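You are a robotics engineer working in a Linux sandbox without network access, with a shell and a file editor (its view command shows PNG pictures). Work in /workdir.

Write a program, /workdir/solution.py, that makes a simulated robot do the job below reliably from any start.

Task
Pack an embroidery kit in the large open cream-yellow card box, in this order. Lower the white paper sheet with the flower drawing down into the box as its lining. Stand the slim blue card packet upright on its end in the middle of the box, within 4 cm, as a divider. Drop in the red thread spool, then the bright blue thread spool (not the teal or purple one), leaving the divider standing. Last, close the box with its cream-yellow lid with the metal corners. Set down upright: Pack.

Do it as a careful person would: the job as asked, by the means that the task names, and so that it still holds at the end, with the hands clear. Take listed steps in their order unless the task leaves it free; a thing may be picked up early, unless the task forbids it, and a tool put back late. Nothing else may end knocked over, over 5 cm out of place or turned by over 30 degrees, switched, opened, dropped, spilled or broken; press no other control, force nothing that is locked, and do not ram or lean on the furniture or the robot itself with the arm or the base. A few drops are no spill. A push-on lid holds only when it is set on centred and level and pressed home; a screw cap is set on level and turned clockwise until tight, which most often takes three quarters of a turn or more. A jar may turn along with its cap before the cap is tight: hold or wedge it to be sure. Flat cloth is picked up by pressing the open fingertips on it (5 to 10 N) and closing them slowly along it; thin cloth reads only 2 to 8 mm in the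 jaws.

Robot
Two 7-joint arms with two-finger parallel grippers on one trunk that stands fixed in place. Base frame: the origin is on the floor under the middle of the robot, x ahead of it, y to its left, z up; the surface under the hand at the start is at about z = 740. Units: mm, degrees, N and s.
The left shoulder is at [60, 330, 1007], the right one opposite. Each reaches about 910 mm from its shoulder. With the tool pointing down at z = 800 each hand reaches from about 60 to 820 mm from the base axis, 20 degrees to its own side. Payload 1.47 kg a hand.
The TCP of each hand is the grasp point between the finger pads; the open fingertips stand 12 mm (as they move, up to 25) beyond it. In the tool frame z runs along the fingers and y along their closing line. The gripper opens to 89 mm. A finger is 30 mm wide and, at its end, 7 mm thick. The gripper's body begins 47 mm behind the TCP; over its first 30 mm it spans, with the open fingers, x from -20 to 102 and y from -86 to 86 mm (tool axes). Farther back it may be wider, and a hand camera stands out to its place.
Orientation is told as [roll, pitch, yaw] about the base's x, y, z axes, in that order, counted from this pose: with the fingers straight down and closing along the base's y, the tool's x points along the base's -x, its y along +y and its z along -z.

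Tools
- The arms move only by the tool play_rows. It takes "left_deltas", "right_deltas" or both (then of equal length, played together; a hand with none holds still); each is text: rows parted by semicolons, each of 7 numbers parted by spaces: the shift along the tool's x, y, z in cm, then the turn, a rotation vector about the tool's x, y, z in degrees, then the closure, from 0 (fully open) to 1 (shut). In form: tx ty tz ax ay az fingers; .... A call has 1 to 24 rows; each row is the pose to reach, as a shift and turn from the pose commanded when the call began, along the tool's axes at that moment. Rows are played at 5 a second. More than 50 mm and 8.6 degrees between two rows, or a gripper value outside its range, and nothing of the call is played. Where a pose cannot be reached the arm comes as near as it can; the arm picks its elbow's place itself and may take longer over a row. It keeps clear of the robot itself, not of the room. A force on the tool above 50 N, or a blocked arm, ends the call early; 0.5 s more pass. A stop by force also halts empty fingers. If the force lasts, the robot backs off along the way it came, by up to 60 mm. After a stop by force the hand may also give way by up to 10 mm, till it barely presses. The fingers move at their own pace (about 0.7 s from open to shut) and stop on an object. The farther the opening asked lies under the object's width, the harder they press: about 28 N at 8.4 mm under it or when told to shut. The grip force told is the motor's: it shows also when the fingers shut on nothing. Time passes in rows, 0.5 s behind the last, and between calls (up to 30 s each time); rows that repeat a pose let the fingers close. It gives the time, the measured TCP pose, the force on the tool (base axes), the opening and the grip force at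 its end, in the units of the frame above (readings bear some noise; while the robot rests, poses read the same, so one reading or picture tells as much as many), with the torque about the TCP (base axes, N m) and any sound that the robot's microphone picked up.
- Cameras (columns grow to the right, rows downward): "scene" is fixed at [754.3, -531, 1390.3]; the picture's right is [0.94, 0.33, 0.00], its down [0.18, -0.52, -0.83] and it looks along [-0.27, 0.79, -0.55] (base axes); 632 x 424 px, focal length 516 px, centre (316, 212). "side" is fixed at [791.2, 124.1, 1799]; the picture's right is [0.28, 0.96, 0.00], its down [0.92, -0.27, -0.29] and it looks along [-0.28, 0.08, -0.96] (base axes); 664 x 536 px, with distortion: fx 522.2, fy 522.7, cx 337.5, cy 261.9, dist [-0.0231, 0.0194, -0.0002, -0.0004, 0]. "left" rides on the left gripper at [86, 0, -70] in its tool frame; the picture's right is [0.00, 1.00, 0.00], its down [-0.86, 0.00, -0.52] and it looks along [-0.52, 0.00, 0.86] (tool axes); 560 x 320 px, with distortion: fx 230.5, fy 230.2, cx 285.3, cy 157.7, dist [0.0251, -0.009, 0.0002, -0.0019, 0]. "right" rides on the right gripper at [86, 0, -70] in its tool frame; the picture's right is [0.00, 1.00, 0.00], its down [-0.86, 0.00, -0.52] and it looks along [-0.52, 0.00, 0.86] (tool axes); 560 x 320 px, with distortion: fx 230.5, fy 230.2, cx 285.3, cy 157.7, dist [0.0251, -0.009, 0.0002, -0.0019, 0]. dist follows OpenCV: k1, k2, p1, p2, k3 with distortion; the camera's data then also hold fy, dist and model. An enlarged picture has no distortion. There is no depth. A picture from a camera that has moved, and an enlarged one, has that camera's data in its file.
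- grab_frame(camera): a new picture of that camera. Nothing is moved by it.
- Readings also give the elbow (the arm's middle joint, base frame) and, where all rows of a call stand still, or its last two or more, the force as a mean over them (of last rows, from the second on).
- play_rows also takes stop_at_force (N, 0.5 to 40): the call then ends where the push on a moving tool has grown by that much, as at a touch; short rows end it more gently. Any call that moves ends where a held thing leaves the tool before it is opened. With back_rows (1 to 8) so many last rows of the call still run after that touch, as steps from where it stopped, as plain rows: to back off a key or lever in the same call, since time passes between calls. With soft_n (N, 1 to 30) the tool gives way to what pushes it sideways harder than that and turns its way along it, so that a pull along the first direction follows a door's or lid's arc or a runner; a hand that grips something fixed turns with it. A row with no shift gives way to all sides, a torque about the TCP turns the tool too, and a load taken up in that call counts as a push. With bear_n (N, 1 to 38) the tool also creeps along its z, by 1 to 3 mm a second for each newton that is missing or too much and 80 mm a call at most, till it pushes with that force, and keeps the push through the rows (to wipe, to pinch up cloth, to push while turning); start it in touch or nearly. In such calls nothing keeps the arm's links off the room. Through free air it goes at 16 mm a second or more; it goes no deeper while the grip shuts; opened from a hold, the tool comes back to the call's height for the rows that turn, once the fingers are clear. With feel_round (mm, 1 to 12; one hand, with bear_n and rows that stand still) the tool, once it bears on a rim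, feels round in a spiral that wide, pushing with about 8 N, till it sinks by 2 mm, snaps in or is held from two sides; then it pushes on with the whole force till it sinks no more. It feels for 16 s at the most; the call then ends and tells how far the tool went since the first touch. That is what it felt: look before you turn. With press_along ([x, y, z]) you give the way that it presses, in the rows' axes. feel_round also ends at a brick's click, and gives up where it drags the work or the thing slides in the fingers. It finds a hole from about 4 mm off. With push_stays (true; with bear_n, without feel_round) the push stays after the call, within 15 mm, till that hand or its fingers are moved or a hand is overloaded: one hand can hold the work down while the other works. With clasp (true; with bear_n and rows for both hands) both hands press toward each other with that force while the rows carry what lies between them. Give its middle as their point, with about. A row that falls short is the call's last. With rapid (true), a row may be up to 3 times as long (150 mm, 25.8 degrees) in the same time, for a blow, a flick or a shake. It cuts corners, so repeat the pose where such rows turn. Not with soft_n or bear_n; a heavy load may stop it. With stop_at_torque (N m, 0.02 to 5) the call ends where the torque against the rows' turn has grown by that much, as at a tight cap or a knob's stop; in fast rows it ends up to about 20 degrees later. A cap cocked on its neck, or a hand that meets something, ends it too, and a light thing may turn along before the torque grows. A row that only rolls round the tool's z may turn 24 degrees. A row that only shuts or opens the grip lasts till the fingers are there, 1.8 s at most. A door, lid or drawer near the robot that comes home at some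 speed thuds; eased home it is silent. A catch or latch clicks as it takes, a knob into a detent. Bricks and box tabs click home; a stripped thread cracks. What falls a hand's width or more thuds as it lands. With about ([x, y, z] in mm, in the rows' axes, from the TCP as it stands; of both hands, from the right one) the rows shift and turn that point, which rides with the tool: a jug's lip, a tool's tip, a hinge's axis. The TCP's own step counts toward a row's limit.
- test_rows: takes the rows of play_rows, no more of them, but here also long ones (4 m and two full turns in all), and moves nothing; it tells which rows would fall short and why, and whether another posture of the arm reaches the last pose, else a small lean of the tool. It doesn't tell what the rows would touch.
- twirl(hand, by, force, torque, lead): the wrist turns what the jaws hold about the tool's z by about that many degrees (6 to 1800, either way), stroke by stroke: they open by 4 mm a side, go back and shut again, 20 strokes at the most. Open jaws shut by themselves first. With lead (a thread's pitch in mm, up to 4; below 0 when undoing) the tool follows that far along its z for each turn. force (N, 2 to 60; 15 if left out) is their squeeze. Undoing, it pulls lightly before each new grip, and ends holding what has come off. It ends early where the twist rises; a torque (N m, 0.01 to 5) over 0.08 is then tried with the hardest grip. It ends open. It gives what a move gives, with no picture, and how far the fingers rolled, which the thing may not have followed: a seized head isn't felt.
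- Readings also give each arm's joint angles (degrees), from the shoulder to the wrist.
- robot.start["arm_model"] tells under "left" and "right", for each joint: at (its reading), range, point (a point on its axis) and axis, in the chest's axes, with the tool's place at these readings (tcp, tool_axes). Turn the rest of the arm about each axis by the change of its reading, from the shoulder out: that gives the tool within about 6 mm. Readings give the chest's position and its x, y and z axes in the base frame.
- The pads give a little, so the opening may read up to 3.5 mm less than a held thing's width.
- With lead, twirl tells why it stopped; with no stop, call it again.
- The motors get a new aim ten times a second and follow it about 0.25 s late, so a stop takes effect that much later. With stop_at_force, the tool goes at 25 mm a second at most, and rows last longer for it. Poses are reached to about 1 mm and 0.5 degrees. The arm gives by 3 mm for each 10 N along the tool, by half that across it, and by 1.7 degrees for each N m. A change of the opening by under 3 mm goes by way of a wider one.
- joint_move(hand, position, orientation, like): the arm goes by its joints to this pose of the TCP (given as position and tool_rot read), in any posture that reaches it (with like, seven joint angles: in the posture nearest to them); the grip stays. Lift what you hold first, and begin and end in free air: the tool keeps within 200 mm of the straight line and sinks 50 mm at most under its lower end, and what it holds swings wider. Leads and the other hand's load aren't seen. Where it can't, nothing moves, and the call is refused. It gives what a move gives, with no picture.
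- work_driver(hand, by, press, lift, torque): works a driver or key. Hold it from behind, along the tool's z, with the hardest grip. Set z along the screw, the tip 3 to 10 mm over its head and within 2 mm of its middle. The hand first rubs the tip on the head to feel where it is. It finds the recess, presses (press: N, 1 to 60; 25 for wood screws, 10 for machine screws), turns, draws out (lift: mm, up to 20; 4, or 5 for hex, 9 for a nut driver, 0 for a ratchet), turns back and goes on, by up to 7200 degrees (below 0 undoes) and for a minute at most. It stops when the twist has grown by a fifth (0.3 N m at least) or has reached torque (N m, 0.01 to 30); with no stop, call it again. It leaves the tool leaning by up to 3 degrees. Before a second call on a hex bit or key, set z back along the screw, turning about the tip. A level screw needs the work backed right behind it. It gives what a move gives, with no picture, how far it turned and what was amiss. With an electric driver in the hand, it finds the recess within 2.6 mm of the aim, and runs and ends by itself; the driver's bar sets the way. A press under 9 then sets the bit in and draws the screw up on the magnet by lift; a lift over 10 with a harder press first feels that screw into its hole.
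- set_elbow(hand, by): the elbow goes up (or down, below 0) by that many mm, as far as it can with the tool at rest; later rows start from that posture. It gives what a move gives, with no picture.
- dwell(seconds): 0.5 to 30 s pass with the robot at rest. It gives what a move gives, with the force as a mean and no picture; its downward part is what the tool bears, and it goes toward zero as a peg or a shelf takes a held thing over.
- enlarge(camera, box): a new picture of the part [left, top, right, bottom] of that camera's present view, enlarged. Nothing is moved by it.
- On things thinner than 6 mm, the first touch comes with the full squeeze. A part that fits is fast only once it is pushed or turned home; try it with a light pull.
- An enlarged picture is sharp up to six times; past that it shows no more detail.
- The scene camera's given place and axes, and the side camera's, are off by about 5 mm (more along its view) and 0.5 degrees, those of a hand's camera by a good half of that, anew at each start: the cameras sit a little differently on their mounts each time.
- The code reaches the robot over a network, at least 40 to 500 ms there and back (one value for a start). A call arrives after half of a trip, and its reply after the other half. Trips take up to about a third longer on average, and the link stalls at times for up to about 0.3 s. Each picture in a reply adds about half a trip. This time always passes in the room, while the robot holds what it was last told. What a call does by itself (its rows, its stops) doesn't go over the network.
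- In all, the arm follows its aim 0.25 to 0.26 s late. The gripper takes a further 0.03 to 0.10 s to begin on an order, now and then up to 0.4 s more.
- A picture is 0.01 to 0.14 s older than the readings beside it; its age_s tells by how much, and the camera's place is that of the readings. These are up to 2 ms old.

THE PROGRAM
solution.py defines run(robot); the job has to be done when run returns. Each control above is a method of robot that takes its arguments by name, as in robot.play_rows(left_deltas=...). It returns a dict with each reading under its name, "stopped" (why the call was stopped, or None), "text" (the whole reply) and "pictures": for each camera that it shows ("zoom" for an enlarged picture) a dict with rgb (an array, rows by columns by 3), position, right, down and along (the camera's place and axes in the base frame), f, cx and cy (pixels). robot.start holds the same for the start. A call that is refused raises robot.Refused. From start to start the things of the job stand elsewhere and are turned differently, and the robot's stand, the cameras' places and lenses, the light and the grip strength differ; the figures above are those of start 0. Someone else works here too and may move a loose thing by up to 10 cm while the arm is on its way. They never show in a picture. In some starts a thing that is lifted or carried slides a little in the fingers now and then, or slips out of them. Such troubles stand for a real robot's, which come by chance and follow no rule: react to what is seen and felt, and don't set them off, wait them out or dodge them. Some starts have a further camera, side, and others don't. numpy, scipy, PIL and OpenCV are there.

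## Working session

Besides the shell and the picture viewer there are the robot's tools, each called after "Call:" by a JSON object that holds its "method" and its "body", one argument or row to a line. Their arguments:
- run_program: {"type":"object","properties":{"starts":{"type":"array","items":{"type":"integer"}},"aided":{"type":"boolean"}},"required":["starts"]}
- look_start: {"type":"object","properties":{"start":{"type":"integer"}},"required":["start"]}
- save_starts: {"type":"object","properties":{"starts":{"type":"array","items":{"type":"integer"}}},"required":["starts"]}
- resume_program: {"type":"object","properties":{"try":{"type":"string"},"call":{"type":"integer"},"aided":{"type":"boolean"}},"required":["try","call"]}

Start 0 reads:
t: 0.0
left_position: [422.7, 481.3, 1085.3]
left_tool_rot: [0.0, 0.0, 0.0]
left_ft_force: [-0.2, 0.2, 0.2]
left_moment: [0.04, 0.04, 0.03]
left_opening: 88.8
left_gripper_force: 0.0
left_joint angles: [-66.6, -21.3, 35.7, 114.2, 12.3, 83.5, 145.8]
left_elbow: [59.8, 257.8, 1293.4]
right_position: [318.4, 34.0, 1150.4]
right_tool_rot: [0.0, 0.0, 0.0]
right_ft_force: [-0.7, -0.6, -0.2]
right_moment: [-0.03, 0.01, 0.0]
right_opening: 88.7
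right_gripper_force: 0.1
right_joint angles: [50.2, -4.0, 4.1, 91.1, 0.3, 92.8, -125.6]
right_elbow: [78.3, -301.2, 1301.4]
chest position: [-0.0, -0.2, 1006.9]
chest axes: [[1.0, -0.0002, 0.0], [0.0002, 1.0, 0.0], [0.0, 0.0, 1.0]]
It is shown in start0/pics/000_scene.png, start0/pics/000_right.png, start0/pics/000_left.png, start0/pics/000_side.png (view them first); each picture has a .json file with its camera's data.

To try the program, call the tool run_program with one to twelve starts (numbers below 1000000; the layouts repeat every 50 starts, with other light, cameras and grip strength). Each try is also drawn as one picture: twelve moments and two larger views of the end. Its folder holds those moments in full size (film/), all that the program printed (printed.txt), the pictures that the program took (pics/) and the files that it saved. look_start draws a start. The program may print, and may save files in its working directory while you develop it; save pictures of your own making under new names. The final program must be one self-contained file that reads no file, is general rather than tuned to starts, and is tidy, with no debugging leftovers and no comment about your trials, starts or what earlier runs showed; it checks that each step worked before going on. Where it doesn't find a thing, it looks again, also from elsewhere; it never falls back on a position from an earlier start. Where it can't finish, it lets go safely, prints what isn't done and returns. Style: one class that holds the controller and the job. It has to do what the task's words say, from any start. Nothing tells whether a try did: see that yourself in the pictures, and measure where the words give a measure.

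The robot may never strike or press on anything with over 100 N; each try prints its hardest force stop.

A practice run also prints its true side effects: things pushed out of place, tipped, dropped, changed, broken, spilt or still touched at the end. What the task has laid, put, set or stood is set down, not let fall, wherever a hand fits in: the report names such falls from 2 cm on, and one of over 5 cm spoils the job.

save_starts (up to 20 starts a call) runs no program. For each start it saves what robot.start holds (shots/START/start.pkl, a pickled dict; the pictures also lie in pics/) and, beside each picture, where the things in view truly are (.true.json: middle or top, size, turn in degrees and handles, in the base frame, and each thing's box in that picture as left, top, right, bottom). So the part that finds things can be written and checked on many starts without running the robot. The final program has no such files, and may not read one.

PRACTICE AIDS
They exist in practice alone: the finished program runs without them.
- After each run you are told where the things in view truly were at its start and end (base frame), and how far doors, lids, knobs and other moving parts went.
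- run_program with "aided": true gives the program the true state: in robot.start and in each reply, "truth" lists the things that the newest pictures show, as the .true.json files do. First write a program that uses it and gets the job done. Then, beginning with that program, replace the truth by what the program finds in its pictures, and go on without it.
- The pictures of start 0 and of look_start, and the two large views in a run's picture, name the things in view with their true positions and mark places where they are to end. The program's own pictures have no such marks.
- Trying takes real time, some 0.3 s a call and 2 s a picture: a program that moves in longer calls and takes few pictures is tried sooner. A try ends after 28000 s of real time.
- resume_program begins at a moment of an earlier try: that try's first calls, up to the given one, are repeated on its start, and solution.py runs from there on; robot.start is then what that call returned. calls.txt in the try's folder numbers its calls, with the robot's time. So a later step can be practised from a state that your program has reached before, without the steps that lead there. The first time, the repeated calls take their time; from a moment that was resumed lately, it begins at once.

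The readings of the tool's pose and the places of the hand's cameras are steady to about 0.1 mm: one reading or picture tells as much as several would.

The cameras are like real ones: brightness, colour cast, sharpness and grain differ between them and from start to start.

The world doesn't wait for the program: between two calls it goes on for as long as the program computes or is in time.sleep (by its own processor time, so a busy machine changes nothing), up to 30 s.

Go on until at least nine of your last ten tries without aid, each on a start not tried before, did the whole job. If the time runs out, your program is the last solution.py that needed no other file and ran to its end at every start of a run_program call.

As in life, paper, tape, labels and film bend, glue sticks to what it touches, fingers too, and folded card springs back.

```bash
cd /workdir; ls -laR . | head -50; cat start0/pics/*.json; nproc; free -g; python3 -c "import cv2, numpy, scipy, PIL; print(cv2.__version__, numpy.__version__, scipy.__version__, PIL.__version__)"
```

```text
.:
total 16
drwxr-xr-x  4 agent agent 4096 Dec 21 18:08 .
drwxr-xr-x 22 root  root  4096 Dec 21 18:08 ..
drwxr-xr-x  2 agent agent 4096 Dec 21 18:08 pics
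drwxr-xr-x  3 agent agent 4096 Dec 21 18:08 start0

./pics:
total 8
drwxr-xr-x 2 agent agent 4096 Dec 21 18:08 .
drwxr-xr-x 4 agent agent 4096 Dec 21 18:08 ..

./start0:
total 12
drwxr-xr-x 3 agent agent 4096 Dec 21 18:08 .
drwxr-xr-x 4 agent agent 4096 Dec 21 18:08 ..
drwxr-xr-x 2 agent agent 4096 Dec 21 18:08 pics

./start0/pics:
total 1276
drwxr-xr-x 2 agent agent   4096 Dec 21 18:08 .
drwxr-xr-x 3 agent agent   4096 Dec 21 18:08 ..
-rw-r--r-- 1 agent agent    273 Jan  1  1970 000_left.json
-rw-r--r-- 1 agent agent 225060 Jan  1  1970 000_left.png
-rw-r--r-- 1 agent agent    272 Jan  1  1970 000_right.json
-rw-r--r-- 1 agent agent 230008 Jan  1  1970 000_right.png
-rw-r--r-- 1 agent agent    196 Jan  1  1970 000_scene.json
-rw-r--r-- 1 agent agent 360107 Jan  1  1970 000_scene.png
-rw-r--r-- 1 agent agent    272 Jan  1  1970 000_side.json
-rw-r--r-- 1 agent agent 460618 Jan  1  1970 000_side.png
{"position": [337.1, 480.8, 1154.2], "right": [0.0012, 1.0, -0.0003], "down": [0.8564, -0.0009, 0.5163], "along": [0.5163, -0.0008, -0.8564], "f": 230.5, "cx": 285.3, "cy": 157.7, "fy": 230.2, "dist": [0.0251, -0.009, 0.0002, -0.0019, 0], "model": "radial", "age_s": 0.014}{"position": [232.3, 33.4, 1220.9], "right": [0.0017, 1.0, -0.0002], "down": [0.8564, -0.0014, 0.5163], "along": [0.5163, -0.0011, -0.8564], "f": 230.5, "cx": 285.3, "cy": 157.7, "fy": 230.2, "dist": [0.0251, -0.009, 0.0002, -0.0019, 0], "model": "radial", "age_s": 0.045}{"position": [754.3, -531.0, 1390.3], "right": [0.9448, 0.3277, 0.0], "down": [0.1811, -0.5219, -0.8336], "along": [-0.2732, 0.7875, -0.5524], "f": 516.0, "cx": 316.0, "cy": 212.0, "age_s": 0.018}{"position": [791.2, 124.1, 1799.0], "right": [0.283, 0.9591, 0.0], "down": [0.9179, -0.2708, -0.2899], "along": [-0.2781, 0.082, -0.957], "f": 522.2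, "cx": 337.5, "cy": 261.9, "fy": 522.7, "dist": [-0.0231, 0.0194, -0.0002, -0.0004, 0], "model": "radial", "age_s": 0.028}2
               total        used        free      shared  buff/cache   available
Mem:               3           0           3           0           0           3
Swap:              0           0           0
4.12.0 2.3.5 1.16.1 12.3.0
```

View /workdir/start0/pics/000_scene.png

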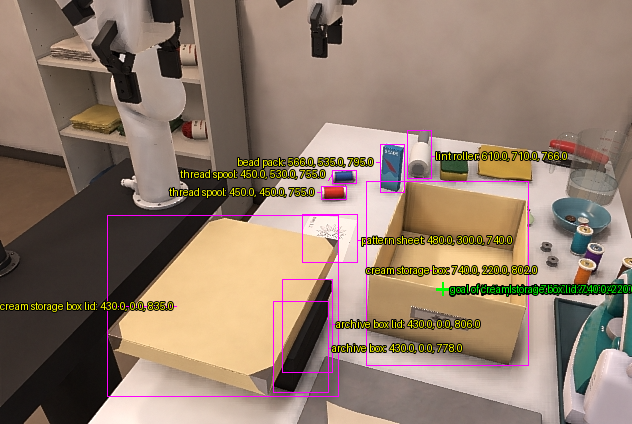

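View /workdir/start0/pics/000_side.png

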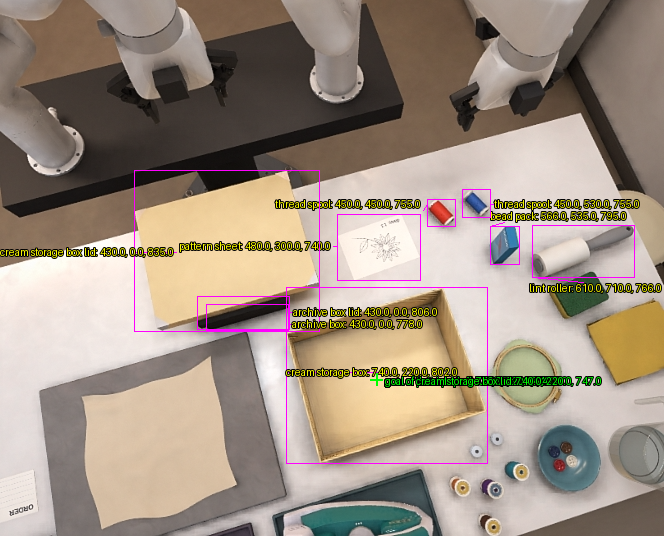

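View /workdir/start0/pics/000_right.png

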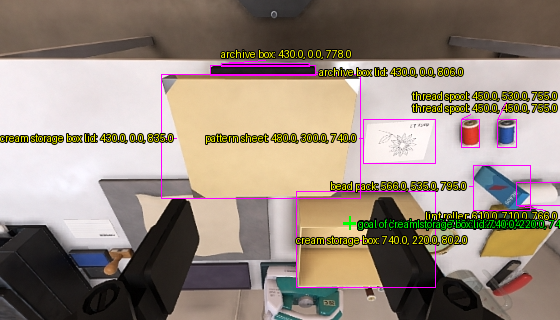

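View /workdir/start0/pics/000_left.png

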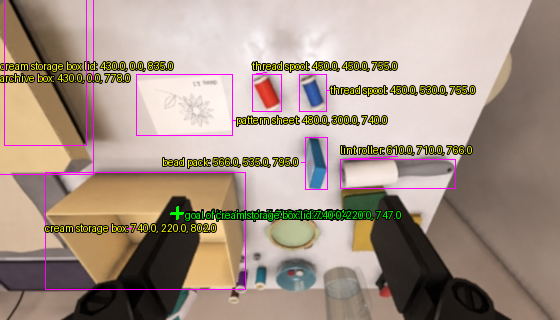

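Call:
{"method": "save_starts", "body": {
  "starts": [0,1,2,3,4,5,6,7,8,9,10,11,12,13,14,15,16,17,18,19]
}}

```text
shots/0: start.pkl, pics/000_scene.true.json, pics/000_right.true.json, pics/000_left.true.json, pics/000_side.true.json
shots/1: start.pkl, pics/000_scene.true.json, pics/000_right.true.json, pics/000_left.true.json, pics/000_side.true.json
shots/2: start.pkl, pics/000_scene.true.json, pics/000_right.true.json, pics/000_left.true.json, pics/000_side.true.json
shots/3: start.pkl, pics/000_scene.true.json, pics/000_right.true.json, pics/000_left.true.json, pics/000_side.true.json
shots/4: start.pkl, pics/000_scene.true.json, pics/000_right.true.json, pics/000_left.true.json, pics/000_side.true.json
shots/5: start.pkl, pics/000_scene.true.json, pics/000_right.true.json, pics/000_left.true.json, pics/000_side.true.json
shots/6: start.pkl, pics/000_scene.true.json, pics/000_right.true.json, pics/000_left.true.json, pics/000_side.true.json
shots/7: start.pkl, pics/000_scene.true.json, pics/000_right.true.json, pics/000_left.true.json, pics/000_side.true.json
shots/8: start.pkl, pics/000_scene.true.json, pics/000_right.true.json, pics/000_left.true.json, pics/000_side.true.json
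shots/9: start.pkl, pics/000_scene.true.json, pics/000_right.true.json, pics/000_left.true.json, pics/000_side.true.json
shots/10: start.pkl, pics/000_scene.true.json, pics/000_right.true.json, pics/000_left.true.json, pics/000_side.true.json
shots/11: start.pkl, pics/000_scene.true.json, pics/000_right.true.json, pics/000_left.true.json, pics/000_side.true.json
shots/12: start.pkl, pics/000_scene.true.json, pics/000_right.true.json, pics/000_left.true.json, pics/000_side.true.json
shots/13: start.pkl, pics/000_scene.true.json, pics/000_right.true.json, pics/000_left.true.json, pics/000_side.true.json
shots/14: start.pkl, pics/000_scene.true.json, pics/000_right.true.json, pics/000_left.true.json, pics/000_side.true.json
shots/15: start.pkl, pics/000_scene.true.json, pics/000_right.true.json, pics/000_left.true.json, pics/000_side.true.json
shots/16: start.pkl, pics/000_scene.true.json, pics/000_right.true.json, pics/000_left.true.json, pics/000_side.true.json
shots/17: start.pkl, pics/000_scene.true.json, pics/000_right.true.json, pics/000_left.true.json, pics/000_side.true.json
shots/18: start.pkl, pics/000_scene.true.json, pics/000_right.true.json, pics/000_left.true.json, pics/000_side.true.json
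shots/19: start.pkl, pics/000_scene.true.json, pics/000_right.true.json, pics/000_left.true.json, pics/000_side.true.json
```

```bash
cd /workdir; ls shots/0 shots/0/pics; cat shots/0/pics/000_side.true.json; echo; python3 -c "
import pickle
d=pickle.load(open('shots/0/start.pkl','rb'))
for k,v in d.items():
    if k=='pictures':
        for c,p in v.items():
            print(c,{kk:(vv.shape if kk=='rgb' else vv) for kk,vv in p.items()})
    else: print(k,repr(v))
"
```

```text
shots/0:
pics
start.pkl

shots/0/pics:
000_left.json
000_left.png
000_left.true.json
000_right.json
000_right.png
000_right.true.json
000_scene.json
000_scene.png
000_scene.true.json
000_side.json
000_side.png
000_side.true.json
{"time_s": 0.0, "things": [{"name": "pattern sheet", "centre": [480.0, 300.0, 740.0], "corners": [[538.0, 230.0, 740.0], [527.0, 377.0, 740.0], [422.0, 370.0, 740.0], [433.0, 222.0, 740.0]], "top_z": 741.0, "box": [337, 214, 420, 280]}, {"name": "cream storage box", "centre": [740.0, 220.0, 802.0], "size": [230.0, 299.0, 124.0], "yaw": 0.0, "tilt": 0, "foot_top_z": [740.0, 864.0], "box": [286, 287, 487, 463]}, {"name": "bead pack", "centre": [566.0, 535.0, 795.0], "size": [44.0, 20.0, 110.0], "yaw": 170.0, "tilt": 0, "foot_top_z": [740.0, 850.0], "box": [490, 226, 519, 264]}, {"name": "cream storage box", "top": [740.0, 220.0, 744.0], "size": [218.0, 287.0], "yaw": 0.0}, {"name": "thread spool", "centre": [450.0, 450.0, 755.0], "size": [30.0, 30.0, 56.0], "yaw": -105.0, "tilt": 90, "foot_top_z": [740.0, 770.0], "box": [427, 199, 455, 226]}, {"name": "thread spool", "centre": [450.0, 530.0, 755.0], "size": [30.0, 30.0, 56.0], "yaw": -105.0, "tilt": 90, "foot_top_z": [740.0, 770.0], "box": [462, 189, 490, 217]}, {"name": "cream storage box lid", "centre": [430.0, 0.0, 835.0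], "size": [238.0, 307.0, 32.0], "yaw": 0.0, "tilt": 0, "foot_top_z": [819.0, 851.0], "box": [134, 170, 319, 331]}, {"name": "archive box lid", "centre": [430.0, 0.0, 806.0], "size": [260.0, 175.0, 26.0], "yaw": 0.0, "tilt": 0, "foot_top_z": [793.0, 819.0], "box": [197, 296, 289, 329]}, {"name": "archive box", "centre": [430.0, 0.0, 778.0], "size": [252.0, 167.0, 76.0], "yaw": 0.0, "tilt": 0, "foot_top_z": [740.0, 816.0], "box": [206, 304, 288, 330]}, {"name": "lint roller", "centre": [610.0, 710.0, 766.0], "size": [217.0, 51.0, 51.0], "yaw": -85.0, "tilt": 0, "foot_top_z": [740.0, 791.0], "handles": [[605.0, 766.0, 766.0]], "box": [532, 225, 634, 277]}]}
stopped None
text 't: 0.0\nleft_position: [422.7, 481.3, 1085.3]\nleft_tool_rot: [0.0, 0.0, 0.0]\nleft_ft_force: [-0.2, 0.2, 0.2]\nleft_moment: [0.04, 0.04, 0.03]\nleft_opening: 88.8\nleft_gripper_force: 0.0\nleft_joint angles: [-66.6, -21.3, 35.7, 114.2, 12.3, 83.5, 145.8]\nleft_elbow: [59.8, 257.8, 1293.4]\nright_position: [318.4, 34.0, 1150.4]\nright_tool_rot: [0.0, 0.0, 0.0]\nright_ft_force: [-0.7, -0.6, -0.2]\nright_moment: [-0.03, 0.01, 0.0]\nright_opening: 88.7\nright_gripper_force: 0.1\nright_joint angles: [50.2, -4.0, 4.1, 91.1, 0.3, 92.8, -125.6]\nright_elbow: [78.3, -301.2, 1301.4]\nchest position: [-0.0, -0.2, 1006.9]\nchest axes: [[1.0, -0.0002, 0.0], [0.0002, 1.0, 0.0], [0.0, 0.0, 1.0]]'
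t 0.0
left_position [422.7, 481.3, 1085.3]
left_tool_rot [0.0, 0.0, 0.0]
left_ft_force [-0.2, 0.2, 0.2]
left_moment [0.04, 0.04, 0.03]
left_opening 88.8
left_gripper_force 0.0
left_joint angles [-66.6, -21.3, 35.7, 114.2, 12.3, 83.5, 145.8]
left_elbow [59.8, 257.8, 1293.4]
right_position [318.4, 34.0, 1150.4]
right_tool_rot [0.0, 0.0, 0.0]
right_ft_force [-0.7, -0.6, -0.2]
right_moment [-0.03, 0.01, 0.0]
right_opening 88.7
right_gripper_force 0.1
right_joint angles [50.2, -4.0, 4.1, 91.1, 0.3, 92.8, -125.6]
right_elbow [78.3, -301.2, 1301.4]
chest position [-0.0, -0.2, 1006.9]
chest axes [[1.0, -0.0002, 0.0], [0.0002, 1.0, 0.0], [0.0, 0.0, 1.0]]
scene {'position': array([ 754.3, -531. , 1390.3]), 'right': array([0.9448, 0.3277, 0.    ]), 'down': array([ 0.1811, -0.5219, -0.8336]), 'along': array([-0.2732,  0.7875, -0.5524]), 'f': 516.0, 'cx': 316.0, 'cy': 212.0, 'age_s': 0.018, 'rgb': (424, 632, 3)}
right {'position': array([ 232.3,   33.4, 1220.9]), 'right': array([ 1.7e-03,  1.0e+00, -2.0e-04]), 'down': array([ 0.8564, -0.0014,  0.5163]), 'along': array([ 0.5163, -0.0011, -0.8564]), 'f': 230.5, 'cx': 285.3, 'cy': 157.7, 'fy': 230.2, 'dist': array([ 0.0251, -0.009 ,  0.0002, -0.0019,  0.    ]), 'model': 'radial', 'age_s': 0.045, 'rgb': (320, 560, 3)}
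left {'position': array([ 337.1,  480.8, 1154.2]), 'right': array([ 1.2e-03,  1.0e+00, -3.0e-04]), 'down': array([ 0.8564, -0.0009,  0.5163]), 'along': array([ 5.163e-01, -8.000e-04, -8.564e-01]), 'f': 230.5, 'cx': 285.3, 'cy': 157.7, 'fy': 230.2, 'dist': array([ 0.0251, -0.009 ,  0.0002, -0.0019,  0.    ]), 'model': 'radial', 'age_s': 0.014, 'rgb': (320, 560, 3)}
side {'position': array([ 791.2,  124.1, 1799. ]), 'right': array([0.283 , 0.9591, 0.    ]), 'down': array([ 0.9179, -0.2708, -0.2899]), 'along': array([-0.2781,  0.082 , -0.957 ]), 'f': 522.2, 'cx': 337.5, 'cy': 261.9, 'fy': 522.7, 'dist': array([-0.0231,  0.0194, -0.0002, -0.0004,  0.    ]), 'model': 'radial', 'age_s': 0.028, 'rgb': (536, 664, 3)}
arm_model {'left': {'at': [-66.58, -21.28, 35.73, 114.16, 12.33, 83.54, 145.83], 'range': [[-175.0, 175.0], [-116.0, 118.0], [-175.0, 175.0], [-3.0, 181.0], [-175.0, 175.0], [-95.0, 178.0], [-175.0, 175.0]], 'point': [[60.0, 330.0, 0.0], [60.0, 330.0, 0.0], [17.7, 232.4, 273.0], [61.6, 256.7, 288.5], [359.6, 438.9, 325.2], [359.6, 438.9, 325.2], [422.5, 481.5, 228.2]], 'axis': [[0.0, 0.0, -1.0], [-0.9176, 0.3974, 0.0], [0.1443, 0.3331, -0.9318], [-0.5287, 0.8219, 0.212], [-0.8222, -0.5579, 0.1126], [-0.5615, 0.8275, -0.0001], [0.0, 0.0002, 1.0]], 'slides': [False, False, False, False, False, False, False], 'tcp': [422.5, 481.5, 78.4], 'tool_axes': [[-1.0, 0.0003, 0.0], [0.0003, 1.0, -0.0002], [0.0, -0.0002, -1.0]]}, 'right': {'at': [50.24, -3.96, 4.12, 91.12, 0.28, 92.84, -125.62], 'range': [[-175.0, 175.0], [-116.0, 118.0], [-175.0, 175.0], [-3.0, 181.0], [-175.0, 175.0], [-95.0, 178.0], [-175.0, 175.0]], 'point': [[60.0, -330.0, 0.0], [60.0, -330.0, 0.0], [47.0, -345.6, 292.3], [77.6, -303.0, 295.9], [274.3, -27.9, 390.3], [274.3, -27.9, 390.3], [318.6, 33.9, 293.3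]], 'axis': [[0.0, 0.0, 1.0], [-0.7688, 0.6395, 0.0], [-0.0442, -0.0531, 0.9976], [-0.8126, 0.5828, -0.005], [0.5819, 0.8117, 0.0495], [-0.8127, 0.5826, 0.0], [0.0, 0.0, -1.0]], 'slides': [False, False, False, False, False, False, False], 'tcp': [318.6, 33.9, 143.5], 'tool_axes': [[-1.0, 0.0003, 0.0], [0.0003, 1.0, 0.0], [0.0, 0.0, -1.0]]}}
```

Call:
{"method": "save_starts", "body": {
  "starts": [20,21,22,23,24,25,26,27,28,29,30,31,32,33,34,35,36,37,38,39]
}}

```text
shots/20: start.pkl, pics/000_scene.true.json, pics/000_right.true.json, pics/000_left.true.json, pics/000_side.true.json
shots/21: start.pkl, pics/000_scene.true.json, pics/000_right.true.json, pics/000_left.true.json, pics/000_side.true.json
shots/22: start.pkl, pics/000_scene.true.json, pics/000_right.true.json, pics/000_left.true.json, pics/000_side.true.json
shots/23: start.pkl, pics/000_scene.true.json, pics/000_right.true.json, pics/000_left.true.json, pics/000_side.true.json
shots/24: start.pkl, pics/000_scene.true.json, pics/000_right.true.json, pics/000_left.true.json, pics/000_side.true.json
shots/25: start.pkl, pics/000_scene.true.json, pics/000_right.true.json, pics/000_left.true.json, pics/000_side.true.json
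shots/26: start.pkl, pics/000_scene.true.json, pics/000_right.true.json, pics/000_left.true.json, pics/000_side.true.json
shots/27: start.pkl, pics/000_scene.true.json, pics/000_right.true.json, pics/000_left.true.json, pics/000_side.true.json
shots/28: start.pkl, pics/000_scene.true.json, pics/000_right.true.json, pics/000_left.true.json, pics/000_side.true.json
shots/29: start.pkl, pics/000_scene.true.json, pics/000_right.true.json, pics/000_left.true.json, pics/000_side.true.json
shots/30: start.pkl, pics/000_scene.true.json, pics/000_right.true.json, pics/000_left.true.json, pics/000_side.true.json
shots/31: start.pkl, pics/000_scene.true.json, pics/000_right.true.json, pics/000_left.true.json, pics/000_side.true.json
shots/32: start.pkl, pics/000_scene.true.json, pics/000_right.true.json, pics/000_left.true.json, pics/000_side.true.json
shots/33: start.pkl, pics/000_scene.true.json, pics/000_right.true.json, pics/000_left.true.json, pics/000_side.true.json
shots/34: start.pkl, pics/000_scene.true.json, pics/000_right.true.json, pics/000_left.true.json, pics/000_side.true.json
shots/35: start.pkl, pics/000_scene.true.json, pics/000_right.true.json, pics/000_left.true.json, pics/000_side.true.json
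shots/36: start.pkl, pics/000_scene.true.json, pics/000_right.true.json, pics/000_left.true.json, pics/000_side.true.json
shots/37: start.pkl, pics/000_scene.true.json, pics/000_right.true.json, pics/000_left.true.json, pics/000_side.true.json
shots/38: start.pkl, pics/000_scene.true.json, pics/000_right.true.json, pics/000_left.true.json, pics/000_side.true.json
shots/39: start.pkl, pics/000_scene.true.json, pics/000_right.true.json, pics/000_left.true.json, pics/000_side.true.json
```

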